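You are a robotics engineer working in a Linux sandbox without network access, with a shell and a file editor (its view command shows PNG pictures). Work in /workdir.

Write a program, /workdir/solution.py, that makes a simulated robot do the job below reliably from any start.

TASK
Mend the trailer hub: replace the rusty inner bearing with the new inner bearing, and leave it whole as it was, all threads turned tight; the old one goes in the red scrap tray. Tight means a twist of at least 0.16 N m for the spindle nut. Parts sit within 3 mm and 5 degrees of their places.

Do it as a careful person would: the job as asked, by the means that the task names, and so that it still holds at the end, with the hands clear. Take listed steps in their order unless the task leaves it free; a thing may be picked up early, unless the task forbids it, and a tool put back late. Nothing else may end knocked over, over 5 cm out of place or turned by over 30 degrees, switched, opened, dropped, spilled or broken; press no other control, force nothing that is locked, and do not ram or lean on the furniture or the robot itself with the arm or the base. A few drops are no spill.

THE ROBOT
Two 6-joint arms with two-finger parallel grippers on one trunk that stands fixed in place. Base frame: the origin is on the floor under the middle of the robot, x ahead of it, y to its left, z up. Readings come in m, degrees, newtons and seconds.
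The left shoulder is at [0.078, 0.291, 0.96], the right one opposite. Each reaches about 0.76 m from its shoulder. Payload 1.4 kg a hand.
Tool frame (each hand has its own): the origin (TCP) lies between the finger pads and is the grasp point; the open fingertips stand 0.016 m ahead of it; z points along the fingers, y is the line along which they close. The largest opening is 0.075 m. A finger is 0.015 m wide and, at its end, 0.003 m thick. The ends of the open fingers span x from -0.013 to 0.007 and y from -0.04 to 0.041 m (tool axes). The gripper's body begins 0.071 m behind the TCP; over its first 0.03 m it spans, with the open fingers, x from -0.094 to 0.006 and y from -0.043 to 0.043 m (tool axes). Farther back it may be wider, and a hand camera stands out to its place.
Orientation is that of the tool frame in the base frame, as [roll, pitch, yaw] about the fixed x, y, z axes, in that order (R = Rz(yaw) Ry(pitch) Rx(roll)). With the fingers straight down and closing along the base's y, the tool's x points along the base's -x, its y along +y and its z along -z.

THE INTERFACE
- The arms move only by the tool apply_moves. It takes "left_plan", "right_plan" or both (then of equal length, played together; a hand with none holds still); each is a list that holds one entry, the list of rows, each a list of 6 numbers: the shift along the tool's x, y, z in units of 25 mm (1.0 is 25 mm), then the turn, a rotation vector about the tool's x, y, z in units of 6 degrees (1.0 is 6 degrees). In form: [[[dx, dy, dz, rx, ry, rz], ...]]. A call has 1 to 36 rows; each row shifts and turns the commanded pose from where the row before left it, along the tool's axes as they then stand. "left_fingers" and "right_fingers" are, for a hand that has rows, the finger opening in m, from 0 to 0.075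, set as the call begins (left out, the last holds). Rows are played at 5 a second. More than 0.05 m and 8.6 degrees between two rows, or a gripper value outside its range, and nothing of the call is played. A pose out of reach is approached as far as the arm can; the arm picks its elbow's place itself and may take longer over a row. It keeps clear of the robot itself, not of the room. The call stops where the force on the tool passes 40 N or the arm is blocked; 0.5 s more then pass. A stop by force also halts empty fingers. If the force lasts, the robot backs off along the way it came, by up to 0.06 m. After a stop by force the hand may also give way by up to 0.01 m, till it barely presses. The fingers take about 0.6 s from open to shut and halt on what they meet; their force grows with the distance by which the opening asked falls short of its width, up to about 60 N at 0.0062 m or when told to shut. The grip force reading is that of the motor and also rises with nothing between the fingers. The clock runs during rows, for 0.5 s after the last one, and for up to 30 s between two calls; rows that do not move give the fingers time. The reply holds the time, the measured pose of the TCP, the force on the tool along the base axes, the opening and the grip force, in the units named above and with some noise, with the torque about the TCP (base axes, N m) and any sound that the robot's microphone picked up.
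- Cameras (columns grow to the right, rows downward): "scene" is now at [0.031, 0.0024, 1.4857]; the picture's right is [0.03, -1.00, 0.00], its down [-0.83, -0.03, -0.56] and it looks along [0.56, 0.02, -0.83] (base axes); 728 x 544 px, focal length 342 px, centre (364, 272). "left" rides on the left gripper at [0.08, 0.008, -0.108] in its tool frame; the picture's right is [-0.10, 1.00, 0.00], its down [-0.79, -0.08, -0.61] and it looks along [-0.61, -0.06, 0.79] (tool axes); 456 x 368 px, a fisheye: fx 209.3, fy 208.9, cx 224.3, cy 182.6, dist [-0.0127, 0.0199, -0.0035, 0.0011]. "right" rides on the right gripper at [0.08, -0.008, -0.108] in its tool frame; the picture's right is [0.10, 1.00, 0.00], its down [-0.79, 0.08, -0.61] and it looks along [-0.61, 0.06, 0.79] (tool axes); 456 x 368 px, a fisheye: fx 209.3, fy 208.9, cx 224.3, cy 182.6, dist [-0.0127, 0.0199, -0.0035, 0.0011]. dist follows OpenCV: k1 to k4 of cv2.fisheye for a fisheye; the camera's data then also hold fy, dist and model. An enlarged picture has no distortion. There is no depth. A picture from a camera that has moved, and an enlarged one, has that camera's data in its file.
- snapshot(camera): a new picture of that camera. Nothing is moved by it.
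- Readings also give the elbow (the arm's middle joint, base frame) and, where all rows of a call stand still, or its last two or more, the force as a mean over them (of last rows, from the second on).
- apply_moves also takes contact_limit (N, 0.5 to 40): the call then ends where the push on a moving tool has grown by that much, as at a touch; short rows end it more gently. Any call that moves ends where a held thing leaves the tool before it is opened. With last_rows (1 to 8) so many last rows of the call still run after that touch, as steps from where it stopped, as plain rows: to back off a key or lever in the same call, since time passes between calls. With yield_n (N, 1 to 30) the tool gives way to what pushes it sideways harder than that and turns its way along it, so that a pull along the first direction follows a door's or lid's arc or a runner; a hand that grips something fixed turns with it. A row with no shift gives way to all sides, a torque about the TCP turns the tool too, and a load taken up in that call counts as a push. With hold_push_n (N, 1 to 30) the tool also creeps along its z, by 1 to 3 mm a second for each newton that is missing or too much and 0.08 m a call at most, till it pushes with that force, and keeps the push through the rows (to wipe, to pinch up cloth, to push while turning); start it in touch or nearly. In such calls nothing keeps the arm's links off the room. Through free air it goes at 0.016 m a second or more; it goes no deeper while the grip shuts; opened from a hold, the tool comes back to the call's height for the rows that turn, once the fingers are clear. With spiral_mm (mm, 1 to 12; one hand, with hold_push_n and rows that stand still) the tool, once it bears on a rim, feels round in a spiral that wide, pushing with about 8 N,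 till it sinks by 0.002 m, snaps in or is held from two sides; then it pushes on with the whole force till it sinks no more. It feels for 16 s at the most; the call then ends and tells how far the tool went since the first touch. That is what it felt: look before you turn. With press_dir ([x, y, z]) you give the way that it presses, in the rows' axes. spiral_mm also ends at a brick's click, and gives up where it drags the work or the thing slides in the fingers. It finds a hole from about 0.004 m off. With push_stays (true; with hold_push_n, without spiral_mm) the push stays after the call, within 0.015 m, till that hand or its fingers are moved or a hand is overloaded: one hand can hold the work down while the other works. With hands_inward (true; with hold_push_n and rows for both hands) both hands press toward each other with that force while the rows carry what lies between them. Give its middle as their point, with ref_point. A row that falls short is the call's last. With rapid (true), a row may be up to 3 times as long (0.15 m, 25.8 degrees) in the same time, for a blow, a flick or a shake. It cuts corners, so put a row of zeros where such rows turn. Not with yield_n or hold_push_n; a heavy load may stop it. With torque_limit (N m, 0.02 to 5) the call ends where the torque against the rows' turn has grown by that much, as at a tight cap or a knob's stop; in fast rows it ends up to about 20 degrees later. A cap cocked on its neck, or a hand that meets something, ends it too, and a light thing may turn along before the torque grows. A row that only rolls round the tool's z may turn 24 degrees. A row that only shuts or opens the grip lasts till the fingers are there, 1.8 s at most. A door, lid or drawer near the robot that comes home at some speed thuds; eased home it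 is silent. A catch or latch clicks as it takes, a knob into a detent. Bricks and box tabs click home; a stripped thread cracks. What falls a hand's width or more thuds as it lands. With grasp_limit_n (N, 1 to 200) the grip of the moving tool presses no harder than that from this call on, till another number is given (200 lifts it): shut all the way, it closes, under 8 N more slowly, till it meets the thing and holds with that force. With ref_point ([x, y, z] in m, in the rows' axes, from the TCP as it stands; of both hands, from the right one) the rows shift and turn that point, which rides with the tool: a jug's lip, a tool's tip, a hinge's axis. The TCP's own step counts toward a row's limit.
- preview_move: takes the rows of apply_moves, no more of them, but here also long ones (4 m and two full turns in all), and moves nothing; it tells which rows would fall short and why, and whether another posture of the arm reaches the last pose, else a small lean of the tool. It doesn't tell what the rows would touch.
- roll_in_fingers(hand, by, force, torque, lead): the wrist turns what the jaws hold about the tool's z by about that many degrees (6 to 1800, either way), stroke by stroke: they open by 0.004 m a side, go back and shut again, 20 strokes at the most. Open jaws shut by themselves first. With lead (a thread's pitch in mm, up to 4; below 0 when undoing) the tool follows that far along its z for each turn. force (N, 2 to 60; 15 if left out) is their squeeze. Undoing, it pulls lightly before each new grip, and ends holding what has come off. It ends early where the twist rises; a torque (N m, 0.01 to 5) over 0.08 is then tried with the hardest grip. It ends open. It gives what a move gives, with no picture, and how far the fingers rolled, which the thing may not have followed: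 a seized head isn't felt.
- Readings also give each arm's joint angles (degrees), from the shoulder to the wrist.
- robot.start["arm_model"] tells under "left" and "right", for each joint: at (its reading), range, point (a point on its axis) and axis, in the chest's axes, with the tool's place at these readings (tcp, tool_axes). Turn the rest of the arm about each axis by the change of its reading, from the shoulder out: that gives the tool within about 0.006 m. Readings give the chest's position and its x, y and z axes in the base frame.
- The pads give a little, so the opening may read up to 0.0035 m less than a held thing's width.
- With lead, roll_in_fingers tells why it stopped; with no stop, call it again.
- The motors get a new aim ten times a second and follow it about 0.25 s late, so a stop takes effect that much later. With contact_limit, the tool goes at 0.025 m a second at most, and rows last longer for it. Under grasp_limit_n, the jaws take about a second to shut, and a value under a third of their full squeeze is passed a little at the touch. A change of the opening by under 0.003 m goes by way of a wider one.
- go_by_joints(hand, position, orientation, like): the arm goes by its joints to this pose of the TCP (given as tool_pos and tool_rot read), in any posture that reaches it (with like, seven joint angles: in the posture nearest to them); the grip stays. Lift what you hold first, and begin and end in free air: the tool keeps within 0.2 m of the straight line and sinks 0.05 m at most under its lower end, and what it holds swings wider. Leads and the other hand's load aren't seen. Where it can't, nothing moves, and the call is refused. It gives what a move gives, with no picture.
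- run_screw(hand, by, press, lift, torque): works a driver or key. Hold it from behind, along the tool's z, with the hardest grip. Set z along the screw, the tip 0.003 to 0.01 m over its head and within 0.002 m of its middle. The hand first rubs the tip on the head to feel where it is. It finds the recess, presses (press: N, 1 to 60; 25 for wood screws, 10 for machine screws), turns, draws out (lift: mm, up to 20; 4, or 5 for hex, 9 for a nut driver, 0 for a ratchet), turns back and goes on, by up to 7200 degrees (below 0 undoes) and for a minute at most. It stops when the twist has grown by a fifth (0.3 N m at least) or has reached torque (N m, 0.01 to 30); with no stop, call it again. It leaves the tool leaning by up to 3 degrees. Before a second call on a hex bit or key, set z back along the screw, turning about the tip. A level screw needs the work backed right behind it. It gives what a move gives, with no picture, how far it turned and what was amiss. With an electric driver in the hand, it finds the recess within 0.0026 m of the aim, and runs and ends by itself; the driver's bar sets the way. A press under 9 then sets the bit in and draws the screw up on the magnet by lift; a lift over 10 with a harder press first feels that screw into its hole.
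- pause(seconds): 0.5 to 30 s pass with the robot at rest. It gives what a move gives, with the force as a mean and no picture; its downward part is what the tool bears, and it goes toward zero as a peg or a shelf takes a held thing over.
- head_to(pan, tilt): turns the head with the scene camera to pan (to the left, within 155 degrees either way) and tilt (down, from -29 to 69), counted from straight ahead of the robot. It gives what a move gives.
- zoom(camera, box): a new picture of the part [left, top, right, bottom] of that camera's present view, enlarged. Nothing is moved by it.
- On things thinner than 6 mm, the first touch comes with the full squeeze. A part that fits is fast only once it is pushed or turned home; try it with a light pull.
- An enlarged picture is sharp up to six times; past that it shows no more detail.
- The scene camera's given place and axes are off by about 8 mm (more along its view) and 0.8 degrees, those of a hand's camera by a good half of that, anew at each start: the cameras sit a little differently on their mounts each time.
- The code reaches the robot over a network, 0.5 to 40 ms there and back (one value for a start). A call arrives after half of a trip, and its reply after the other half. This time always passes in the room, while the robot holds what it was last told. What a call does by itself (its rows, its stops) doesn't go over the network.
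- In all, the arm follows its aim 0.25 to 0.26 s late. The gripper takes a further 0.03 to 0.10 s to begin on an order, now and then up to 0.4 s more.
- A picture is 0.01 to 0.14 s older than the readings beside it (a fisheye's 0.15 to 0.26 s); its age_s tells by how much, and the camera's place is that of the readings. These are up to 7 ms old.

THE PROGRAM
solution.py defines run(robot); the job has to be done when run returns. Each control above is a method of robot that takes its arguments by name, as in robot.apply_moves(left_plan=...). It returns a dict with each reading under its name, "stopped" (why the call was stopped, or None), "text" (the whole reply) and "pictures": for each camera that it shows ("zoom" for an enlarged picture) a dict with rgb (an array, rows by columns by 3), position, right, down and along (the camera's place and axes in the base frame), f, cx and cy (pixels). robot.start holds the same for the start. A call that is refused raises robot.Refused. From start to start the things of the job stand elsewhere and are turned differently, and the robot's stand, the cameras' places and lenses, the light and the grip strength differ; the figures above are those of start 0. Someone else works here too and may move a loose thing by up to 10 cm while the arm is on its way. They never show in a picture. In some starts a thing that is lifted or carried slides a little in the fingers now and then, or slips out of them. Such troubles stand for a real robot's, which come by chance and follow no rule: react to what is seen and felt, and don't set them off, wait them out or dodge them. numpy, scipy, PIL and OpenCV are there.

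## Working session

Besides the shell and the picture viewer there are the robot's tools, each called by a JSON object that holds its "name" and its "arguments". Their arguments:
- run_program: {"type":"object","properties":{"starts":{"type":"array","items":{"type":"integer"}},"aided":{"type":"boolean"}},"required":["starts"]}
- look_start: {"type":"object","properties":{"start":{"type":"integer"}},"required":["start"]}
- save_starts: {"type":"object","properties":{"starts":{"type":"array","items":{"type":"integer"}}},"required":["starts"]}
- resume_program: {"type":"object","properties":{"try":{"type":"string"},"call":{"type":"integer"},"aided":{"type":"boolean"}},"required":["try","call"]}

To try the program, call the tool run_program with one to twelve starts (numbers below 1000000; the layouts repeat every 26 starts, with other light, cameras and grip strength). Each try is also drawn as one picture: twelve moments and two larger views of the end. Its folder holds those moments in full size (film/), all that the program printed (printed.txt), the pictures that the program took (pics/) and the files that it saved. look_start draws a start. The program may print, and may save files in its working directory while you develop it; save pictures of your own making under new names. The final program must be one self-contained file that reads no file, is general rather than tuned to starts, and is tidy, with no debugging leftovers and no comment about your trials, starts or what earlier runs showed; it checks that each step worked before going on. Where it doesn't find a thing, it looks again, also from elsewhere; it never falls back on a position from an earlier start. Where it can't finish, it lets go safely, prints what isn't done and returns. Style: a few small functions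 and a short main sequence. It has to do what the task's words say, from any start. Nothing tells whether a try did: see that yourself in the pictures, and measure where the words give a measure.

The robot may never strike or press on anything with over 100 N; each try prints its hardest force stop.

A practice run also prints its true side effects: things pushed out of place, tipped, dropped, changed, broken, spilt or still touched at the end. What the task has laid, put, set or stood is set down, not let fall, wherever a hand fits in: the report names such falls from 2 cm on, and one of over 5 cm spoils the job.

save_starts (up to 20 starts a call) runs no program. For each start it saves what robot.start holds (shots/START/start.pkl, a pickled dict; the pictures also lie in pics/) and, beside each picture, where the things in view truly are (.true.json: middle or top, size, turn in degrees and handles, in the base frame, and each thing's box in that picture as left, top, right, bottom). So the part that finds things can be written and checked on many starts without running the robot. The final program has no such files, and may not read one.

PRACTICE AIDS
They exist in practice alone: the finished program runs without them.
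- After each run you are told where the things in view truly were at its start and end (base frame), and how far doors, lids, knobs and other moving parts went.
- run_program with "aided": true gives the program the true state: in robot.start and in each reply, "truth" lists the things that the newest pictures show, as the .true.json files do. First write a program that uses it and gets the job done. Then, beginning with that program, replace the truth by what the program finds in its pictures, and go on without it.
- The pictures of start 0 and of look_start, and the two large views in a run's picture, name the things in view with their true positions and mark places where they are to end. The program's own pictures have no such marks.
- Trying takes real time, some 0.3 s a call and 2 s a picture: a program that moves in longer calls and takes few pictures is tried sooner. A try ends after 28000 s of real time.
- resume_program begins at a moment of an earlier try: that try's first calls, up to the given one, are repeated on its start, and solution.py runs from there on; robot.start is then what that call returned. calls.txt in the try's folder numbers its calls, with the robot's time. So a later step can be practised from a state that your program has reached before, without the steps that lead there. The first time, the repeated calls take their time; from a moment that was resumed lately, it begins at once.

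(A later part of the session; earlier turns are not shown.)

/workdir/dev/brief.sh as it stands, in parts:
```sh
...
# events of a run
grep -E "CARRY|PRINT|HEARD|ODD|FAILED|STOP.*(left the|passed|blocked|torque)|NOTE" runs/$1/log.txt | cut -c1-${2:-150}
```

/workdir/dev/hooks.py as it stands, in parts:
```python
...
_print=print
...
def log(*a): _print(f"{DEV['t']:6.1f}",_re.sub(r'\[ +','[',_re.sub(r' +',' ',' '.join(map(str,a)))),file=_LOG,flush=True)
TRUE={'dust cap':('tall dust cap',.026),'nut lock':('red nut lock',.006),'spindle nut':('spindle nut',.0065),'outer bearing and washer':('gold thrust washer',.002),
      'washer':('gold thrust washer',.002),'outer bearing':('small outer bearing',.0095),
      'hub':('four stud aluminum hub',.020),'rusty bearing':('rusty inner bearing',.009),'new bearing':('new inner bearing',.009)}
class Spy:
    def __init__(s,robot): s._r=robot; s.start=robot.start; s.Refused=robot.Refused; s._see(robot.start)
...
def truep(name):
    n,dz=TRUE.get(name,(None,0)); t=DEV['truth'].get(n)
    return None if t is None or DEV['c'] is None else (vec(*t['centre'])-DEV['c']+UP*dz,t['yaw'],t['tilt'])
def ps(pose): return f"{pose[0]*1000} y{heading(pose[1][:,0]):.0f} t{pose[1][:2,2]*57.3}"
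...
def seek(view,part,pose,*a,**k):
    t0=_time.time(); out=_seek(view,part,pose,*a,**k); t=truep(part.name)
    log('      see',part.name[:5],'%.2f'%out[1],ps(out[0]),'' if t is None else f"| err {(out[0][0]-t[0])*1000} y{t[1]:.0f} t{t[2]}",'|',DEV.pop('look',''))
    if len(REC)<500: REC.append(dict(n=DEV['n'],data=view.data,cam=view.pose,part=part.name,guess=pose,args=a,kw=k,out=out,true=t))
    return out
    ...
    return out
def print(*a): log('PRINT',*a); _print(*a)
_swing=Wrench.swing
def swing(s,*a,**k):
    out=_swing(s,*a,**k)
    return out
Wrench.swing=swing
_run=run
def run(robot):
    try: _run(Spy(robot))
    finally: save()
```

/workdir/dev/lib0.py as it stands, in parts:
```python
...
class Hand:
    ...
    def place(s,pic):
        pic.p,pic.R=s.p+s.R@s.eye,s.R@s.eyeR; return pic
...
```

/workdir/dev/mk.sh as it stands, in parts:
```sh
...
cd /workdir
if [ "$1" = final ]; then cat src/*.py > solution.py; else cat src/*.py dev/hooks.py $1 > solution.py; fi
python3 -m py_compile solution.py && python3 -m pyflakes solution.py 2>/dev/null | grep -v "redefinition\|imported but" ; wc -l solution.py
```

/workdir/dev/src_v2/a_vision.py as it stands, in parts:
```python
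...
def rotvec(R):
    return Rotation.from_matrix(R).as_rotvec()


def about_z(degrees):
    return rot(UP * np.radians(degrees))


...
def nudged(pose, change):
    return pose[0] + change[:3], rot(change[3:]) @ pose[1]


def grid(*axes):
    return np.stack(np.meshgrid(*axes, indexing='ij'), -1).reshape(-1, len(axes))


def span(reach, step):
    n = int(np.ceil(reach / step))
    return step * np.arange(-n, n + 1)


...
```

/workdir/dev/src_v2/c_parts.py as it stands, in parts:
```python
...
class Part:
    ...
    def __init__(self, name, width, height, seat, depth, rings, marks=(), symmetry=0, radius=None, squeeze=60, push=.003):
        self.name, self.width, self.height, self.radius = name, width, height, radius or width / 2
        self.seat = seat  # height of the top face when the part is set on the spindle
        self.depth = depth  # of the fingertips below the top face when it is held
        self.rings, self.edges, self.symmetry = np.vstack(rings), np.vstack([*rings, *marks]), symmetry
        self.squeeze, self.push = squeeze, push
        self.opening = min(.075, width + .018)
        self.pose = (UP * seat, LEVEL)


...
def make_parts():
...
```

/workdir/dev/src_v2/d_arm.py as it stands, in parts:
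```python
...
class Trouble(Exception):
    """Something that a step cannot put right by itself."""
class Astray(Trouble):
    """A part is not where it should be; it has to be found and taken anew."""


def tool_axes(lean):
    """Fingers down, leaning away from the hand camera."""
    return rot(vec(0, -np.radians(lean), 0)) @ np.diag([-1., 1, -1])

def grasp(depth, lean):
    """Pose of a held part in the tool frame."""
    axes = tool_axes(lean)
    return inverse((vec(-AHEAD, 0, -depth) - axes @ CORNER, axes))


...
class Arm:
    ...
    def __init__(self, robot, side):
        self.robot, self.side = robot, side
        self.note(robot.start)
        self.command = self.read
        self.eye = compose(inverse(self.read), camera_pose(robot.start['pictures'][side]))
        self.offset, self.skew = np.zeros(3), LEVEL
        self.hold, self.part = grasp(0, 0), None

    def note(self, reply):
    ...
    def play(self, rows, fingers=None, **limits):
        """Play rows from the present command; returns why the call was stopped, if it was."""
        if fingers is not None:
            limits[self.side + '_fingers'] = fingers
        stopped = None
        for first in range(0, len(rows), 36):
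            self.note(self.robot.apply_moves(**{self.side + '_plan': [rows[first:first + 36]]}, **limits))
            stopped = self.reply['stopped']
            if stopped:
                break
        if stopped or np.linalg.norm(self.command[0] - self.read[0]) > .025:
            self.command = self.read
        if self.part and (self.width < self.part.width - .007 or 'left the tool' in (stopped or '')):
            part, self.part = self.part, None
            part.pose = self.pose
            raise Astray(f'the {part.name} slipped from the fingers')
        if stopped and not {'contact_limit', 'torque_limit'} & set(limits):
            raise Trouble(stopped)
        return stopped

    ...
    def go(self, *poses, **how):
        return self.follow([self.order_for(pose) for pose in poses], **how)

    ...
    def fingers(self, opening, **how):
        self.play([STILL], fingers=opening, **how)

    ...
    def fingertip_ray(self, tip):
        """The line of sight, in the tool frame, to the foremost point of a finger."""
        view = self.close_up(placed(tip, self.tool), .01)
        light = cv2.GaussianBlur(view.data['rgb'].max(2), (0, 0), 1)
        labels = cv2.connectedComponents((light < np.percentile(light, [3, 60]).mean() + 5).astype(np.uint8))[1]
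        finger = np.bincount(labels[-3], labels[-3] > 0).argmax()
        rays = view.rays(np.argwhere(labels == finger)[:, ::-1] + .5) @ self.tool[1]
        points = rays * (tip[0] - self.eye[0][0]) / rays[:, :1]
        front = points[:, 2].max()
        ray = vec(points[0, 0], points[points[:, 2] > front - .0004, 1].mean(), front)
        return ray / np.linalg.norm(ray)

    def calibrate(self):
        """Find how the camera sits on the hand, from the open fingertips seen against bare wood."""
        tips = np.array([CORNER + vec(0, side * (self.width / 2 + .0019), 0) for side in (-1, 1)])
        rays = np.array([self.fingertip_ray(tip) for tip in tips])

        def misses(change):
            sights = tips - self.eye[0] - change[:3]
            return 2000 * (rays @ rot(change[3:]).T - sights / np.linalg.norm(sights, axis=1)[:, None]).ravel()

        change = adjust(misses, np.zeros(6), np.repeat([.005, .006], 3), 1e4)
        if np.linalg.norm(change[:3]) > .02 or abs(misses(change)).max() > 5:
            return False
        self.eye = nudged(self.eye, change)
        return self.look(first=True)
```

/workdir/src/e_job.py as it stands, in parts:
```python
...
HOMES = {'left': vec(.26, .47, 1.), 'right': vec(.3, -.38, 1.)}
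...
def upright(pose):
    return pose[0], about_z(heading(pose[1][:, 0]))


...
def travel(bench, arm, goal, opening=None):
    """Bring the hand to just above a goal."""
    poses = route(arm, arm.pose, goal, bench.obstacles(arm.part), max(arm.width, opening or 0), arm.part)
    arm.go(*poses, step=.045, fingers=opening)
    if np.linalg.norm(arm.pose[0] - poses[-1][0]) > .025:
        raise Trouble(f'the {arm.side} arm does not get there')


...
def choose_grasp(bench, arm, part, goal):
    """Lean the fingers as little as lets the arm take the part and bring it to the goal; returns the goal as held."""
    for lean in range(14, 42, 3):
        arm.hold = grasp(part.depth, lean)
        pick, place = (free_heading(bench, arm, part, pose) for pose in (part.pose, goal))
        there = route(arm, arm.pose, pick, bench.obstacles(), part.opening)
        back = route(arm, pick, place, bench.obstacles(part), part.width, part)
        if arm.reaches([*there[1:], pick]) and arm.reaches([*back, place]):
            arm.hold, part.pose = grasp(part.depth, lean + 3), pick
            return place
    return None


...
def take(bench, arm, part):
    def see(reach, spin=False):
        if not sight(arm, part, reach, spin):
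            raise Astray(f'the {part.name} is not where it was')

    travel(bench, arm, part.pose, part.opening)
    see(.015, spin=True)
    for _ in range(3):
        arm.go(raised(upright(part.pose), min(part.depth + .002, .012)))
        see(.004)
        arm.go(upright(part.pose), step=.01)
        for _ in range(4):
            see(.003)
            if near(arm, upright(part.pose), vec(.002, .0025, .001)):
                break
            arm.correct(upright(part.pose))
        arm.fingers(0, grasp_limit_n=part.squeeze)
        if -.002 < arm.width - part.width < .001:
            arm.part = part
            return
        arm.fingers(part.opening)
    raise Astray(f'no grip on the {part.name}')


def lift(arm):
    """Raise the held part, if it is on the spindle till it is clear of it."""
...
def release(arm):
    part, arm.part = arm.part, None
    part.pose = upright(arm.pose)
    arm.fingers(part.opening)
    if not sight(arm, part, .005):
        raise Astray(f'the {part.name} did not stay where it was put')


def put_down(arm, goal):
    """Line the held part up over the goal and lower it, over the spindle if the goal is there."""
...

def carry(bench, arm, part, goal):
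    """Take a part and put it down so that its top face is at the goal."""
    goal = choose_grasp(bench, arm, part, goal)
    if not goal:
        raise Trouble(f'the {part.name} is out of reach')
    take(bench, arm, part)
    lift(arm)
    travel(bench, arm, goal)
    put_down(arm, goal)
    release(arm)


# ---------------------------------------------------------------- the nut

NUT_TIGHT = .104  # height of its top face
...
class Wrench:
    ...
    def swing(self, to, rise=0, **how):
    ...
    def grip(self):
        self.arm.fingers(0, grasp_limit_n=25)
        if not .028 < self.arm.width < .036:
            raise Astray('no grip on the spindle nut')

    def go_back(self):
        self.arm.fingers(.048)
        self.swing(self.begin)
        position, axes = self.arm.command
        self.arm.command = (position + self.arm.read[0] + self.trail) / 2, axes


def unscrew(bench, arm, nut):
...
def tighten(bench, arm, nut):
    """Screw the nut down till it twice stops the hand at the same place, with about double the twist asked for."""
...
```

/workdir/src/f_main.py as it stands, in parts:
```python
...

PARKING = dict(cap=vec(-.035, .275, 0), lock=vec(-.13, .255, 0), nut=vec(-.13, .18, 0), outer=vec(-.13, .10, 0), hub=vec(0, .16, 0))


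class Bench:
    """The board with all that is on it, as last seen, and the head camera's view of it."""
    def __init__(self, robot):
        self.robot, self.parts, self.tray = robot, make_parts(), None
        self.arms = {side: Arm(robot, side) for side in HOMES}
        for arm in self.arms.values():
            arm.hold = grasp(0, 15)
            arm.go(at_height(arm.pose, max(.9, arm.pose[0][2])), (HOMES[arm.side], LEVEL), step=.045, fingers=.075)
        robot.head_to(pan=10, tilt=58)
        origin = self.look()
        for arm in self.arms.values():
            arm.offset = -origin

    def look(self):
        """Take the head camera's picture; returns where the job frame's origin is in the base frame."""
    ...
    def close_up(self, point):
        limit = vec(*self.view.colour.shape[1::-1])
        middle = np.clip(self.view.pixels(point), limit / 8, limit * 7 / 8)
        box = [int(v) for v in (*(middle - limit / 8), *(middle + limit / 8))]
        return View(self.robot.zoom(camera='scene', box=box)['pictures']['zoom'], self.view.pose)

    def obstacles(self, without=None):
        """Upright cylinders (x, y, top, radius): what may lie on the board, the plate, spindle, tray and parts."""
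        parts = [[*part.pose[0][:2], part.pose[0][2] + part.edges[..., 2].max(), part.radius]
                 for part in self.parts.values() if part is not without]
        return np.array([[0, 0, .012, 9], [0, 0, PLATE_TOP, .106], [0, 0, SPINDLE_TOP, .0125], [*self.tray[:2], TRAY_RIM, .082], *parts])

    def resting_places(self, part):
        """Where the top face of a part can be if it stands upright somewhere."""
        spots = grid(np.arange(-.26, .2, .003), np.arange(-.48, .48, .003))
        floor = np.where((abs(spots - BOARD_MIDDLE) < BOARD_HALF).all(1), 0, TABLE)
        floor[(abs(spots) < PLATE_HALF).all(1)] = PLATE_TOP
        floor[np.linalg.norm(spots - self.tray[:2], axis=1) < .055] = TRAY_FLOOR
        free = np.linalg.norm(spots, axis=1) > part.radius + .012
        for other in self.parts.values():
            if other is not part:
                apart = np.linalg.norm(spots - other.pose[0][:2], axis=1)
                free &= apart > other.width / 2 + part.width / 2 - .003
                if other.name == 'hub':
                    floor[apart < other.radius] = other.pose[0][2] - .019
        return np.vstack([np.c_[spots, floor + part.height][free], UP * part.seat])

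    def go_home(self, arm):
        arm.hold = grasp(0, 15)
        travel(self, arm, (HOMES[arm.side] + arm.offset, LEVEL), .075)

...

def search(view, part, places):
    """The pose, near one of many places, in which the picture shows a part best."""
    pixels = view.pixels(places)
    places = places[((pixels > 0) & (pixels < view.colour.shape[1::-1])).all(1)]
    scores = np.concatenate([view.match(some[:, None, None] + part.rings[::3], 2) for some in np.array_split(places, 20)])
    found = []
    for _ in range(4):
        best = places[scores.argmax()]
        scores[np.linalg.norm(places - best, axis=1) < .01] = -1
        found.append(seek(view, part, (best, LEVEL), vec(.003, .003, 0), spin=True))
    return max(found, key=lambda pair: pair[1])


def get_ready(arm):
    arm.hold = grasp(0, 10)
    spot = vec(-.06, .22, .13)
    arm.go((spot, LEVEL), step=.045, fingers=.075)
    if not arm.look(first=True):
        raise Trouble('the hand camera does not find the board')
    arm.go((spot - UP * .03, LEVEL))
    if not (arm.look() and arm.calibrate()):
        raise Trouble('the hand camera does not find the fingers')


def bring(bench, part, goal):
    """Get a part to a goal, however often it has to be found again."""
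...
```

View /tmp/m.png

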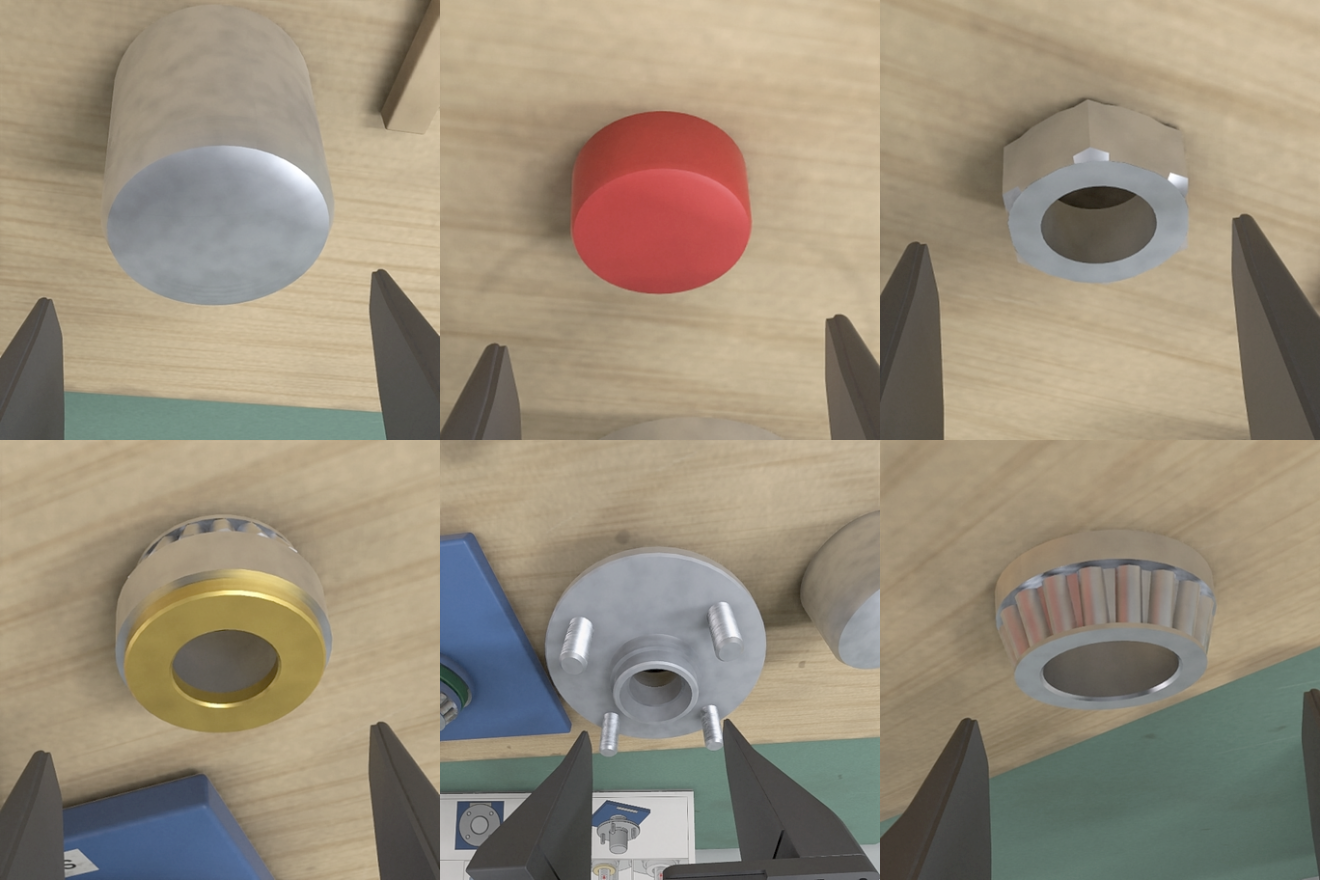

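```bash
cd /workdir && python3 - <<'EOF'
s=open('src/d_arm.py').read()
s=s.replace("""        self.hold, self.part = grasp(0, 0), None
""","""        self.hold, self.part, self.calibrated = grasp(0, 0), None, False
""")
s=s.replace("""            stopped = self.reply['stopped']
            if stopped:
                break
        if stopped or np.linalg.norm(self.command[0] - self.read[0]) > .025:
            self.command = self.read
        if self.part and (self.width < self.part.width - .007 or 'left the tool' in (stopped or '')):
            part, self.part = self.part, None
            part.pose = self.pose
            raise Astray(f'the {part.name} slipped from the fingers')
        if stopped and not {'contact_limit', 'torque_limit'} & set(limits):
            raise Trouble(stopped)
""","""            stopped = self.reply['stopped'] or ('out of reach' if 'out of reach' in self.reply['text'] else None)
            if stopped:
                self.command = self.read
                break
        if self.part and (self.width < self.part.width - .006 or 'left the tool' in (stopped or '')):
            part, self.part = self.part, None
            part.pose = self.pose
            raise Slipped(f'the {part.name} slipped from the fingers')
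        if stopped and 'torque_limit' not in limits:
            raise Trouble(f'{self.side} arm: {stopped}')
""")
s=s.replace('''has to be found and taken anew."""
''','''has to be found and taken anew."""


class Slipped(Astray):
    """A part has left the fingers."""
''')
s=s.replace("""        light = cv2.GaussianBlur(view.data['rgb'].max(2), (0, 0), 1)
        labels = cv2.connectedComponents((light < np.percentile(light, [3, 60]).mean() + 5).astype(np.uint8))[1]
""","""        light = cv2.GaussianBlur(view.data['rgb'].max(2), (0, 0), 1)
        grey = abs(cv2.GaussianBlur(view.colour[..., :2], (0, 0), 2)).max(2) < .35
        labels = cv2.connectedComponents((grey & (light < np.percentile(light, [3, 60]).mean() + 5)).astype(np.uint8))[1]
""")
s=s.replace("""        if np.linalg.norm(change[:3]) > .02 or abs(misses(change)).max() > 5:
            return False
        self.eye = nudged(self.eye, change)
        return self.look(first=True)
""","""        if np.linalg.norm(change[:3]) < .02 and abs(misses(change)).max() < 5:
            self.eye = nudged(self.eye, change)
            self.calibrated = self.look(first=True)
""")
open('src/d_arm.py','w').write(s)

s=open('src/e_job.py').read()
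s=s.replace("""    arm.go(*poses, step=.045, fingers=opening)
    if np.linalg.norm(arm.pose[0] - poses[-1][0]) > .025:
        raise Trouble(f'the {arm.side} arm does not get there')
""","""    arm.go(*poses, step=.045, fingers=opening)
""")
s=s.replace("for lean in range(14, 42, 3):","for lean in range(14, 33, 3):")
s=s.replace("    see(.015, spin=True)\n","    see(.015, spin=part.symmetry == 60)\n")
s=s.replace("arm.fingers(0, grasp_limit_n=part.squeeze)","arm.fingers(part.width - .008, grasp_limit_n=part.squeeze)")
s=s.replace("            arm.part = part\n            return","            arm.part, part.missed = part, []\n            return")
s=s.replace("self.arm.fingers(0, grasp_limit_n=25)","self.arm.fingers(.022, grasp_limit_n=25)")
a=s.index('def carry(bench'); b=s.index('# ---------------------------------------------------------------- the nut')
s=s[:a]+'''def carry(bench, side, part, goal):
    """Take a part and put it down so that its top face is at the goal; False if this arm cannot reach both."""
    arm = bench.use(side)
    goal = choose_grasp(bench, arm, part, (goal, about_z(30 if part.symmetry == 60 else 0)))
    if goal:
        take(bench, arm, part)
        lift(arm)
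        travel(bench, arm, goal)
        put_down(arm, goal)
        release(arm)
    return bool(goal)


'''+s[b:]
s=s.replace("""                arm.fingers(.048)
                nut.pose = UP * NUT_TIGHT, about_z(wrench.yaw)
""","""                arm.fingers(.048)
                wrench.swing(wrench.yaw, .025)
                nut.pose = UP * NUT_TIGHT, about_z(wrench.yaw)
""")
open('src/e_job.py','w').write(s)

s=open('src/c_parts.py').read()
s=s.replace("        self.pose = (UP * seat, LEVEL)\n","        self.pose, self.missed = (UP * seat, LEVEL), []\n")
open('src/c_parts.py','w').write(s)

s=open('src/f_main.py').read()
s=s.replace("""PARKING = dict(cap=vec(-.035, .275, 0), lock=vec(-.13, .255, 0), nut=vec(-.13, .18, 0), outer=vec(-.13, .10, 0), hub=vec(0, .16, 0))
""","""PARKING = dict(cap=vec(-.035, .275), lock=vec(-.13, .255), nut=vec(-.13, .18), outer=vec(-.13, .1), hub=vec(0, .16))
BETWEEN_ARMS = vec(-.13, -.08)
""")
s=s.replace("""        self.robot, self.parts, self.tray = robot, make_parts(), None
""","""        self.robot, self.parts, self.tray, self.busy = robot, make_parts(), None, None
""")
s=s.replace("""        free = np.linalg.norm(spots, axis=1) > part.radius + .012
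""","""        free = np.linalg.norm(spots, axis=1) > part.radius + .012
""")
a=s.index('    def go_home(self'); b=s.index('def search(view')
s=s[:a]+'''    def free_spot(self, part, wish):
        """Where the top face of a part will be on the free piece of board that is nearest to a wish."""
        spots = wish + grid(span(.2, .005), span(.3, .005))
        free = (abs(spots - BOARD_MIDDLE) < BOARD_HALF - part.radius).all(1) & (spots[:, 1] + part.radius < .305)
        free &= (abs(spots) > PLATE_HALF + part.radius + .015).any(1)
        for *middle, _, radius in self.obstacles(part)[2:]:
            free &= np.linalg.norm(spots - middle, axis=1) > radius + part.radius + .025
        return vec(*spots[free][np.linalg.norm(spots[free] - wish, axis=1).argmin()], part.height)

    def clear(self):
        """Take the working arm out of the way."""
        if self.busy:
            arm, self.busy = self.busy, None
            arm.hold = grasp(0, 15)
            travel(self, arm, (HOMES[arm.side] + arm.offset, LEVEL), .075)

    def use(self, side):
        """An arm that is ready for work, with the other one out of the way."""
        arm = self.arms[side]
        if self.busy is not arm:
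            self.clear()
        self.busy = arm
        for x, y in ((-.06, .24), (-.1, .2), (-.15, .14), (0, .28)):
            if not arm.calibrated:
                arm.hold, spot = grasp(0, 10), vec(x, y if side == 'left' else -y, .1)
                arm.go((spot + UP * .05, LEVEL), step=.045, fingers=.075)
                if arm.look(first=True):
                    arm.go((spot, LEVEL))
                    arm.look()
                    arm.calibrate()
        if not arm.calibrated:
            raise Trouble(f'the {side} hand camera does not find the board and the fingers')
        return arm

    def find(self, part):
        """Look all over the board for a part, except where the hand has missed it."""
        self.clear()
        self.look()
        places = self.resting_places(part)
        for missed in part.missed:
            places = places[np.linalg.norm(places - missed, axis=1) > .008]
        pose, score = max((search(self.close_up(vec(-.03, y, 0)), part, places) for y in (-.27, 0, .27)), key=lambda pair: pair[1])
        if score < .4:
            raise Trouble(f'the {part.name} is not to be found')
        part.pose = upright(pose)


'''+s[b:]
a=s.index('def get_ready(arm')
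s=s[:a]+'''def bring(bench, part, place):
    """Get a part to the place that a function names, however often it has to be found again or passed on."""
    for _ in range(8):
        try:
            if any(carry(bench, side, part, place()) for side in HOMES):
                return
            if not any(carry(bench, side, part, bench.free_spot(part, BETWEEN_ARMS)) for side in HOMES):
                raise Trouble(f'the {part.name} is out of reach')
        except Astray as trouble:
            print(trouble)
            lost_at, part.pose = part.pose[0], (UP * part.seat, LEVEL)
            bench.busy.fingers(part.opening)
            if not isinstance(trouble, Slipped):
                part.missed.append(lost_at)
            if part.missed or np.linalg.norm(lost_at[:2]) > .03:
                bench.find(part)
    raise Trouble(f'the {part.name} keeps going astray')


def mend(bench):
    parts = bench.parts
    bench.find(parts['new'])
    for name in ('cap', 'lock', 'nut', 'outer', 'hub'):
        if name == 'nut':
            unscrew(bench, bench.use('left'), parts[name])
        bring(bench, parts[name], lambda: bench.free_spot(parts[name], PARKING[name]))
    bench.look()
    bring(bench, parts['old'], lambda: bench.tray + UP * parts['old'].height)
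    for name in ('new', 'hub', 'outer', 'nut', 'lock', 'cap'):
        bring(bench, parts[name], lambda: UP * parts[name].seat)
        if name == 'nut':
            tighten(bench, bench.use('left'), parts[name])
    bench.clear()


def run(robot):
    try:
        mend(Bench(robot))
    except Trouble as trouble:
        print('Not finished:', trouble)
'''
open('src/f_main.py','w').write(s)

s=open('dev/hooks.py').read()
s=s.replace("def print(*a): log('PRINT',*a); _print(*a)","""def print(*a): log('PRINT',*a); _print(*a)
_feel=feel
def feel(arm):
    h=arm.hold; ok=_feel(arm); d=(arm.hold[0]-h[0])*1000; a=np.degrees(rotvec(arm.hold[1]@h[1].T))
    if not ok or abs(d).max()>2.5 or abs(a).max()>3: log('NOTE feel',ok,arm.part.name,d,a,'w',arm.width)
    return ok
_find=Bench.find
def find(s,part):
    DEV['quiet']=1
    try: _find(s,part)
    finally:
        DEV['quiet']=0; t=truep(part.name)
        log('NOTE find',part.name,ps(part.pose),'true',t and (t[0]*1000,t[1],t[2]))
Bench.find=find""")
s=s.replace("    log('      see',","    if not DEV.get('quiet') or out[1]>.4: log('      see',")
open('dev/hooks.py','w').write(s)
EOF
sed -i 's/| cut -c1-${2:-150}/| sed "s\/t\\[[^]]*\\]\/\/g; s\/ previews.*call\/ #\/" | cut -c1-${2:-130}/' dev/brief.sh; cat dev/brief.sh
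cat > dev/ev.sh <<'EOF'
#!/bin/bash
# only the unusual events of runs with this prefix
for r in /workdir/runs/$1*; do echo "-- $(basename $r) $(tail -1 $r/log.txt | cut -c1-6)s snaps $(grep -c 'HEARD snap' $r/log.txt)"; grep -E "PRINT|HEARD|ODD|FAILED|STOP|NOTE" $r/log.txt | grep -vE "HEARD (pop|snap)$|torque grew|^ +[0-9]\.[0-9] NOTE find" | sed 's/t\[[^]]*\]//g;s/array//' | cut -c1-${2:-130} | head -${3:-14}; done
EOF
chmod +x dev/ev.sh; dev/mk.sh
```

```text
#!/bin/bash
# events of a run
grep -E "CARRY|PRINT|HEARD|ODD|FAILED|STOP.*(left the|passed|blocked|torque)|NOTE" runs/$1/log.txt | sed "s/t\[[^]]*\]//g; s/ previews.*call/ #/" | cut -c1-${2:-130}
1052 solution.py
```

{"name": "run_program", "arguments": {"starts": [31,34,52,54,56,59,61,63], "aided": true}}

```text
start 31: the program ran to its end; ended at 508 s after 498 calls; force stops 0; side effects: none; picture: runs/028_start31/film.png
truly, at the start (base frame, m): new inner bearing middle [0.429, 0.031, 0.758], turned 49.0 degrees; four stud aluminum hub middle [0.54, 0.165, 0.805], turned -90.0 degrees; tall dust cap middle [0.54, 0.165, 0.843], turned -90.0 degrees; scrap top [0.566, -0.048, 0.753], turned 178.0 degrees; red scrap tray middle [0.566, -0.048, 0.761], turned 178.0 degrees
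truly, at the end (base frame, m): four stud aluminum hub middle [0.54, 0.164, 0.805], turned -90.0 degrees; small outer bearing middle [0.54, 0.164, 0.825], turned -90.0 degrees; gold thrust washer middle [0.54, 0.165, 0.837], turned -90.0 degrees; spindle nut middle [0.54, 0.165, 0.846], turned -90.0 degrees; red nut lock middle [0.411, 0.42, 0.755], turned -54.0 degrees; tall dust cap middle [0.505, 0.437, 0.776], turned -56.0 degrees; rusty inner bearing middle [0.569, -0.048, 0.762], turned -109.0 degrees; scrap top [0.566, -0.048, 0.753], turned 178.0 degrees; spindle stand middle [0.54, 0.165, 0.805], turned -90.0 degrees; hub job board middle [0.505, 0.165, 0.748], turned -90.0 degrees; red scrap tray middle [0.566, -0.048, 0.761], turned 178.0 degrees; hub leaflet middle [0.793, 0.177, 0.873], turned -87.0 degrees
Not finished: the spindle nut jams before it is down

start 34: the program ran to its end; ended at 573 s after 624 calls; force stops 0; side effects: none; picture: runs/028_start34/film.png
truly, at the start (base frame, m): new inner bearing middle [0.501, 0.012, 0.758], turned 78.0 degrees; four stud aluminum hub middle [0.49, 0.165, 0.805], turned -90.0 degrees; tall dust cap middle [0.49, 0.165, 0.843], turned -90.0 degrees; scrap top [0.376, -0.013, 0.753], turned -165.0 degrees; red scrap tray middle [0.376, -0.013, 0.761], turned -165.0 degrees; hub job board middle [0.455, 0.165, 0.748], turned -90.0 degrees; spindle stand middle [0.49, 0.165, 0.805], turned -90.0 degrees
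truly, at the end (base frame, m): four stud aluminum hub middle [0.491, 0.165, 0.805], turned -90.0 degrees; tall dust cap middle [0.491, 0.165, 0.843], turned -89.0 degrees; rusty inner bearing middle [0.379, -0.016, 0.762], turned -39.0 degrees; scrap top [0.378, -0.016, 0.753], turned -165.0 degrees

start 52: the program ran to its end; ended at 518 s after 532 calls; force stops 0; side effects: none; picture: runs/028_start52/film.png
truly, at the start (base frame, m): new inner bearing middle [0.492, -0.052, 0.758], turned 95.0 degrees; four stud aluminum hub middle [0.54, 0.115, 0.805], turned -90.0 degrees; tall dust cap middle [0.54, 0.115, 0.843], turned -90.0 degrees; scrap top [0.435, -0.175, 0.753], turned -90.0 degrees; red scrap tray middle [0.435, -0.175, 0.761], turned -90.0 degrees; hub job board middle [0.505, 0.115, 0.748], turned -90.0 degrees; spindle stand middle [0.54, 0.115, 0.805], turned -90.0 degrees
truly, at the end (base frame, m): four stud aluminum hub middle [0.541, 0.115, 0.805], turned -90.0 degrees; small outer bearing middle [0.54, 0.115, 0.825], turned -90.0 degrees; gold thrust washer middle [0.54, 0.115, 0.837], turned -90.0 degrees; spindle nut middle [0.54, 0.115, 0.846], turned 30.0 degrees; red nut lock middle [0.411, 0.369, 0.755], turned -56.0 degrees; tall dust cap middle [0.505, 0.385, 0.776], turned -56.0 degrees; rusty inner bearing middle [0.437, -0.178, 0.762], turned -122.0 degrees; scrap top [0.435, -0.175, 0.753], turned -90.0 degrees; spindle stand middle [0.54, 0.115, 0.805], turned -90.0 degrees; hub job board middle [0.505, 0.115, 0.748], turned -90.0 degrees; hub leaflet middle [0.846, 0.059, 0.873], turned -90.0 degrees; red scrap tray middle [0.435, -0.175, 0.761], turned -90.0 degrees
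Not finished: the spindle nut jams before it is down

start 54: the program ran to its end; ended at 596 s after 644 calls; force stops 0; side effects: none; picture: runs/028_start54/film.png
truly, at the start (base frame, m): new inner bearing middle [0.512, -0.042, 0.758], turned -12.0 degrees; four stud aluminum hub middle [0.44, 0.115, 0.805], turned -90.0 degrees; tall dust cap middle [0.44, 0.115, 0.843], turned -90.0 degrees; scrap top [0.335, -0.175, 0.753], turned -90.0 degrees; red scrap tray middle [0.335, -0.175, 0.761], turned -90.0 degrees; hub job board middle [0.405, 0.115, 0.748], turned -90.0 degrees; spindle stand middle [0.44, 0.115, 0.805], turned -90.0 degrees
truly, at the end (base frame, m): four stud aluminum hub middle [0.441, 0.116, 0.805], turned -89.0 degrees; tall dust cap middle [0.441, 0.116, 0.843], turned -90.0 degrees; rusty inner bearing middle [0.333, -0.175, 0.762], turned -127.0 degrees; scrap top [0.335, -0.175, 0.753], turned -90.0 degrees; red scrap tray middle [0.335, -0.175, 0.761], turned -90.0 degrees

start 56: the program ran to its end; ended at 506 s after 488 calls; force stops 0; side effects: none; picture: runs/028_start56/film.png
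truly, at the start (base frame, m): new inner bearing middle [0.552, -0.045, 0.758], turned -136.0 degrees; four stud aluminum hub middle [0.49, 0.115, 0.805], turned -90.0 degrees; tall dust cap middle [0.49, 0.115, 0.843], turned -90.0 degrees; scrap top [0.405, -0.112, 0.753], turned 132.0 degrees; red scrap tray middle [0.405, -0.112, 0.761], turned 132.0 degrees; hub job board middle [0.455, 0.115, 0.748], turned -90.0 degrees; spindle stand middle [0.49, 0.115, 0.805], turned -90.0 degrees
truly, at the end (base frame, m): four stud aluminum hub middle [0.49, 0.115, 0.805], turned -90.0 degrees; small outer bearing middle [0.49, 0.115, 0.825], turned -90.0 degrees; gold thrust washer middle [0.49, 0.115, 0.837], turned -90.0 degrees; spindle nut middle [0.49, 0.115, 0.846], turned -90.0 degrees; red nut lock middle [0.358, 0.369, 0.755], turned -51.0 degrees; tall dust cap middle [0.454, 0.385, 0.776], turned -52.0 degrees; rusty inner bearing middle [0.408, -0.114, 0.762], turned -139.0 degrees; scrap top [0.405, -0.112, 0.753], turned 132.0 degrees; spindle stand middle [0.49, 0.115, 0.805], turned -90.0 degrees; hub job board middle [0.455, 0.115, 0.748], turned -90.0 degrees; red scrap tray middle [0.405, -0.112, 0.761], turned 132.0 degrees; hub leaflet middle [0.793, 0.218, 0.873], turned -76.0 degrees
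Not finished: the spindle nut jams before it is down

start 59: the program ran to its end; ended at 590 s after 632 calls; force stops 0; side effects: hb cap is still touched; picture: runs/028_start59/film.png
truly, at the start (base frame, m): new inner bearing middle [0.607, 0.044, 0.758], turned 90.0 degrees; four stud aluminum hub middle [0.54, 0.165, 0.805], turned -90.0 degrees; tall dust cap middle [0.54, 0.165, 0.843], turned -90.0 degrees; scrap top [0.435, -0.125, 0.753], turned -90.0 degrees; red scrap tray middle [0.435, -0.125, 0.761], turned -90.0 degrees; hub job board middle [0.505, 0.165, 0.748], turned -90.0 degrees; spindle stand middle [0.54, 0.165, 0.805], turned -90.0 degrees
truly, at the end (base frame, m): four stud aluminum hub middle [0.54, 0.164, 0.805], turned -89.0 degrees; tall dust cap middle [0.541, 0.164, 0.848], turned -90.0 degrees; rusty inner bearing middle [0.438, -0.124, 0.762], turned -125.0 degrees; scrap top [0.434, -0.126, 0.753], turned -90.0 degrees; spindle stand middle [0.54, 0.165, 0.805], turned -90.0 degrees; hub job board middle [0.505, 0.165, 0.748], turned -90.0 degrees; hub leaflet middle [0.845, 0.124, 0.873], turned -102.0 degrees; red scrap tray middle [0.434, -0.126, 0.761], turned -90.0 degrees
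Not finished: the dust cap does not go down to its place

start 61: the program ran to its end; ended at 561 s after 589 calls; force stops 0; side effects: none; picture: runs/028_start61/film.png
truly, at the start (base frame, m): new inner bearing middle [0.552, -0.034, 0.758], turned 123.0 degrees; four stud aluminum hub middle [0.49, 0.115, 0.805], turned -90.0 degrees; tall dust cap middle [0.49, 0.115, 0.843], turned -90.0 degrees; scrap top [0.385, -0.175, 0.753], turned -90.0 degrees; red scrap tray middle [0.385, -0.175, 0.761], turned -90.0 degrees; hub job board middle [0.455, 0.115, 0.748], turned -90.0 degrees; spindle stand middle [0.49, 0.115, 0.805], turned -90.0 degrees
truly, at the end (base frame, m): four stud aluminum hub middle [0.491, 0.114, 0.805], turned -90.0 degrees; small outer bearing middle [0.491, 0.115, 0.825], turned -90.0 degrees; gold thrust washer middle [0.491, 0.114, 0.837], turned -90.0 degrees; spindle nut middle [0.49, 0.115, 0.846], turned 30.0 degrees; red nut lock middle [0.363, 0.367, 0.755], turned -51.0 degrees; tall dust cap middle [0.453, 0.386, 0.776], turned -53.0 degrees; rusty inner bearing middle [0.387, -0.175, 0.762], turned -124.0 degrees; scrap top [0.385, -0.175, 0.753], turned -90.0 degrees; spindle stand middle [0.49, 0.115, 0.805], turned -90.0 degrees; hub job board middle [0.455, 0.115, 0.748], turned -90.0 degrees; hub leaflet middle [0.777, 0.192, 0.873], turned -99.0 degrees; red scrap tray middle [0.385, -0.175, 0.761], turned -90.0 degrees
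the hub is not where it was
Not finished: the spindle nut jams before it is down

start 63: the program ran to its end; ended at 59 s after 99 calls; force stops 0; side effects: none; picture: runs/028_start63/film.png
truly, at the start (base frame, m): new inner bearing middle [0.579, -0.043, 0.758], turned -5.0 degrees; four stud aluminum hub middle [0.54, 0.165, 0.805], turned -90.0 degrees; tall dust cap middle [0.54, 0.165, 0.843], turned -90.0 degrees; scrap top [0.435, -0.125, 0.753], turned -90.0 degrees; red scrap tray middle [0.435, -0.125, 0.761], turned -90.0 degrees; hub job board middle [0.505, 0.165, 0.748], turned -90.0 degrees; spindle stand middle [0.54, 0.165, 0.805], turned -90.0 degrees
truly, at the end (base frame, m): new inner bearing middle [0.579, -0.043, 0.758], turned -5.0 degrees; four stud aluminum hub middle [0.539, 0.165, 0.805], turned -90.0 degrees; small outer bearing middle [0.539, 0.165, 0.825], turned -90.0 degrees; gold thrust washer middle [0.539, 0.165, 0.837], turned -90.0 degrees; spindle nut middle [0.54, 0.165, 0.846], turned -90.0 degrees; red nut lock middle [0.412, 0.422, 0.755], turned -54.0 degrees; tall dust cap middle [0.507, 0.443, 0.776], turned -56.0 degrees; scrap top [0.435, -0.125, 0.753], turned -90.0 degrees; spindle stand middle [0.54, 0.165, 0.805], turned -90.0 degrees; hub job board middle [0.505, 0.165, 0.748], turned -90.0 degrees; hub leaflet middle [0.851, 0.209, 0.873], turned -82.0 degrees; red scrap tray middle [0.435, -0.125, 0.761], turned -90.0 degrees
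Not finished: left arm: out of reach
```

```bash
cd /workdir
dev/ev.sh 028; for s in 31 52 56 61; do tail -3 runs/028_start$s/log.txt | head -2 | cut -c1-140; done; tail -7 runs/028_start63/log.txt | cut -c1-130
```

```text
-- 028_start31  508.4s snaps 0
 261.2  look FAILED [0. 0. 0.] [0. 0. 0.]
 261.2  see rusty 0.82 [28.2 -214.1 22.9] y-35  | err [-0.8 -1.1 -0.1] y-109 t1 | look FAILED [0. 0. 0.] [0. 0. 0.]
 263.1  look FAILED [0. 0. 0.] [0. 0. 0.]
 263.1  see rusty 0.85 [28.4 -213.5 22.4] y-35  | err [-0.6 -0.5 0.4] y-109 t0 | look FAILED [0. 0. 0.] [0. 0. 0.]
 508.4 PRINT Not finished: the spindle nut jams before it is down
-- 028_start34  572.5s snaps 2
-- 028_start52  518.2s snaps 0
 518.2 PRINT Not finished: the spindle nut jams before it is down
-- 028_start54  596.4s snaps 2
 385.0 NOTE feel True spindle nut [-0.8 -0. -0.5] [0.1 6.7 -0.1] w 0.0292
-- 028_start56  505.8s snaps 0
 505.8 PRINT Not finished: the spindle nut jams before it is down
-- 028_start59  589.7s snaps 0
 548.2 NOTE feel True nut lock [3.8 0.4 5.8] [-0.2 4.7 0.1] w 0.0258
 589.7 PRINT Not finished: the dust cap does not go down to its place
-- 028_start61  561.1s snaps 0
 321.4 PRINT the hub is not where it was
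 325.7 NOTE find hub [-49.4 145. 54.5] y1  true (([-46., 145., 53.]), -90.0, 0)
 561.1 PRINT Not finished: the spindle nut jams before it is down
-- 028_start63   58.7s snaps 0
  58.7  ODD apply_moves {'left hand out of reach, approached as far as the arm can': 'row 21 (row 21: joint 4 at its end (1 is at 
  58.7 PRINT Not finished: left arm: out of reach
 508.4 #496 l 4r [1.4 -0.3 132.8] y15 t[-0.3 0.5] lag [-0.3 -2. 2.3] F [-1.1 0. -1.9] Tz 0.0 w 0.0482 0.1 
 508.4  see spind 0.34 [1.7 0.5 102.6] y31 t[-0.1 -0.8] | err [1.7 0.5 -0.9] y-90 t0 | look [-2.5 -1.5 -0.3] [0.8 0.2 -0.4]
 518.2 #530 l 4r [4.3 -4.7 132.4] y14 t[-2.6 1.3] lag [-1.2 0.3 -0.9] F [0.4 -1.8 -1.6] Tz 0.03 w 0.0478 0.0 
 518.2  see spind 0.34 [1.6 0.6 102.2] y31 t[0.5 -0.6] | err [1.6 0.6 -1.3] y30 t0 | look [-4.3 2.9 -1.5] [1.7 2.3 -0.3]
 505.8 #486 l 4r [3.6 3.8 132.6] y14 t[1.1 -0.8] lag [8.1 1.3 6.8] F [2.3 -1.3 0. ] Tz 0.03 w 0.0477 0.0 
 505.8  see spind 0.30 [1.7 0.6 102.2] y31 t[0.9 -0.6] | err [1.7 0.6 -1.3] y-90 t0 | look [0.6 -2.9 1.7] [-0.9 -1.1 0.6]
 561.1 #587 l 4r [-2.9 1.5 132.6] y15 t[1.9 -1.7] lag [-2.1 -0.5 3.1] F [-1.2 -0.1 0.2] Tz -0.02 w 0.0476 0.0 
 561.1  see spind 0.33 [1.4 0.7 102.9] y31 t[-0.4 -1. ] | err [1.4 0.7 -0.6] y30 t0 | look [2.5 -2.4 -0.8] [-1.2 -1.3 -0.3]
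  52.0  see nut l 0.75 [-129.8 256. 12.7] y21 t[-0.3 -0.2] | err [-1.8 -1. 0.7] y-54 t0 | look [0.5 -0.6 0.3] [-0. 0.1 -0. ]
  52.9 #95 l 1r [-129.8 256.1 12.9] y21 t[-0.3 -0.1] lag [-1.3 0.8 1.5] F [-0.3 -0.4 6. ] Tz -0.01 w 0.0259 26.2 
  53.8 #96 l 1r [-129.8 256.9 13. ] y21 t[-0. -0.5] lag [-1.3 1.5 1.6] F [-1.5 0.5 4.9] Tz -0.03 w 0.0448 0.2 
  53.8  see nut l 0.75 [-130.1 255.4 13. ] y21 t[0. -0.] | err [-2.1 -1.6 1. ] y-54 t0 | look [-0.9 0.7 -0.1] [0.2 0. 0.2]
  58.7  ODD apply_moves {'left hand out of reach, approached as far as the arm can': 'row 21 (row 21: joint 4 at its end (1 is at 
  58.7 #99 l 23r [-5.1 3.5 126.2] y-88 t[0.8 0.1] lag [0. 0. 0.] F [-0.2 0.1 0.1] Tz 0.02 w 0.0477 0.0 
  58.7 PRINT Not finished: left arm: out of reach
```

```bash
cd /workdir && awk '/CARRY dust cap \[-/{f=1} f' runs/028_start59/log.txt | sed -n '12,44p' | cut -c1-125
```

```text
 563.4  see dust 0.63 [-3.7 3.4 181.6] y-16 t[0.3 -1.1] | err [-0.7 -0.6 -0.4] y-90 t1 | look [-4. 3.1 1.5] [1. 0.5 -0.1]
 564.3 #584 l 1r [-1.1 1.1 180.8] y-16 t[0.2 -0.7] lag [2.3 1.4 0.6] F [-4.1 1.4 -2.4] Tz 0.0 w 0.0541 27.0 
 564.3  see dust 0.64 [-2. 1.9 181.7] y-16 t[0.2 -0.9] | err [-1. -0.1 0.7] y-90 t1 | look [-0.9 0.8 0.9] [0.1 0. 0. ]
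 565.3 #587 l 1r [-3.2 1.2 179.6] y-15 t[0.1 -0.6] lag [-0.1 1.8 -0.5] F [5.3 -1.9 0.3] Tz 0.02 w 0.0541 27.2 
 565.3  see dust 0.64 [-2.1 1.2 179.8] y-15 t[0.1 -0.6] | err [-0.1 -0.8 1.8] y-89 t1 | look [1. -0. 0.2] [0.1 0. 0.1]
 566.2 #590 l 1r [0.4 -0.4 182.5] y-15 t[-0.1 0.1] lag [1.2 1. 2. ] F [-3.6 0.7 -1.8] Tz 0.04 w 0.0541 26.9 
 566.2  see dust 0.60 [-0.1 0.2 180.7] y-15 t[-0.1 -0.2] | err [-1.1 1.2 -1.3] y-90 t0 | look [-0.6 0.6 -1.8] [0.3 -0. 0. ]
 567.4 #593 l 2r [0.3 -0. 171.8] y-15 t[0.1 -0.3] lag [1.6 0.8 3.1] F [-1.4 0.2 -1.3] Tz 0.01 w 0.0541 26.6 
 568.3 #594 l 2r [0.2 -0.7 160.1] y-15 t[0.2 -0.3] lag [1.5 0.1 1.5] F [5.6 -1.6 0.2] Tz -0.01 w 0.0541 26.6 
 569.2 #595 l 2r [0.3 0.8 148.4] y-15 t[0.3 -0.4] lag [1.6 1.6 -0.2] F [2.5 -1. -0.2] Tz -0.01 w 0.0541 26.6 
 570.2 #596 l 2r [0.1 0.8 139.7] y-15 t[0.3 -0.4] lag [1.4 1.6 1.1] F [3.5 -0.8 -0.7] Tz 0.01 w 0.0541 26.6 
 571.1 #597 l 2r [-1.1 0.5 129.5] y-15 t[0.2 -0.3] lag [0.2 1.3 0.9] F [2.4 -0.8 0.2] Tz -0.01 w 0.0541 26.5 
 572.0 #598 l 2r [-1.9 1.1 124. ] y-15 t[0. -0.4] lag [-0.6 1.9 5.3] F [2.1 -1.3 5.9] Tz -0.02 w 0.0541 26.8 
 573.0 #599 l 2r [-1.8 1.1 121.4] y-15 t[-0.2 -0.3] lag [-0.5 1.9 12.7] F [1. -0.5 16.9] Tz 0.0 w 0.0541 26.8 
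 573.7 #600 l 1r [-1.8 0.7 120.5] y-15 t[-0.3 -0.3] lag [-0.5 1.5 14.4] F [-2.5 0.3 19.1] Tz 0.0 w 0.0541 27.2 
 573.7  see dust 0.69 [-1.9 -0.2 125.2] y-15 t[-0.1 -0.1] | err [-0.9 -0.2 0.2] y-89 t0 | look [0. -0.9 4.5] [-0.6 -0.4 -0.1]
 575.3 #603 l 4r [-0.8 0.7 131.2] y-15 t[0.3 -0.1] lag [0.5 2.4 2. ] F [-7. 1.5 -2. ] Tz 0.03 w 0.0541 26.5 
 575.3  see dust 0.69 [-1.1 -0.5 127.1] y-15 t[0.5 -0.1] | err [-1.1 -0.5 -0.9] y-89 t1 | look [-0.4 -1.1 -4. ] [0. 0.2 -0.1]
 576.3 #606 l 1r [0.4 -0.7 129. ] y-15 t[0.4 -0.1] lag [1.4 1.9 1.5] F [-3.4 1.6 -0.6] Tz 0.0 w 0.0541 26.9 
 576.3  see dust 0.70 [-0. -0.2 129.5] y-15 t[0.5 -0.2] | err [-1. -0.2 0.5] y-89 t1 | look [-0.4 0.4 0.4] [0. 0.1 0.1]
 577.5 #609 l 2r [-1.4 -0.1 124.3] y-15 t[0.6 0. ] lag [-0. 2. 6.3] F [-0.9 0.1 7.2] Tz 0.03 w 0.0541 26.2 
 578.5 #610 l 2r [-1.7 0.1 121.8] y-15 t[0.2 0. ] lag [-0.3 2.2 13.8] F [-2.2 -0.6 17.5] Tz 0.04 w 0.0541 26.7 
 579.2 #611 l 1r [-1.6 0. 121.5] y-15 t[0.1 0.2] lag [-0.2 2.1 14.9] F [-1.1 -0.4 20.3] Tz -0.01 w 0.0541 26.9 
 579.2  see dust 0.71 [-1.1 -0.7 125. ] y-15 t[0.6 -0.1] | err [-1.1 0.3 0. ] y-89 t1 | look [0.4 -0.6 3.4] [-0.1 -0.3 0. ]
 580.7 #614 l 4r [-0.3 -1. 130.7] y-15 t[0.9 -0.2] lag [0.6 1.8 1.2] F [-4.3 0.8 -1.2] Tz 0.0 w 0.0541 27.0 
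 580.7  see dust 0.72 [-0.4 -0.8 127.4] y-15 t[1.1 -0.2] | err [-0.4 0.2 0.4] y-89 t1 | look [-0.1 0.2 -3.4] [0. 0.3 -0. ]
 581.7 #617 l 1r [-0.3 -0.4 127.7] y-15 t[0.8 0. ] lag [0.4 1.7 -0.5] F [5.7 -1. -0.2] Tz 0.02 w 0.0541 26.9 
 581.7  see dust 0.72 [-0.5 -0.5 127.1] y-15 t[1. -0.3] | err [-0.5 -0.5 0.1] y-89 t1 | look [-0.2 -0.1 -0.5] [0.2 0.3 -0. ]
 582.9 #620 l 2r [-1.2 -0.9 123.1] y-15 t[0.7 -0.1] lag [-0.3 1.3 5.5] F [2. 0. 9.5] Tz -0.01 w 0.0541 26.9 
 583.8 #621 l 2r [-1.3 -0.9 121.1] y-15 t[0.3 -0. ] lag [-0.4 1.3 12.5] F [-1.3 -1.3 18.6] Tz 0.02 w 0.0541 26.7 
 583.8  see dust 0.73 [-1.2 -0.7 125. ] y-15 t[0.4 0.1] | err [-1.2 0.3 0. ] y-89 t0 | look [0.1 0.3 4. ] [-0.3 -0.4 0. ]
 585.4 #624 l 4r [0.6 0.2 135.1] y-15 t[0.6 0.1] lag [1.3 2.1 3.6] F [-3.7 1.3 -1.9] Tz -0.03 w 0.0541 26.8 
 585.4  see dust 0.69 [0.3 -0.2 131.5] y-15 t[0.9 0.1] | err [-0.7 -0.2 -0.5] y-89 t1 | look [-0.2 -0.4 -3.6] [0. 0.3 -0. ]
```

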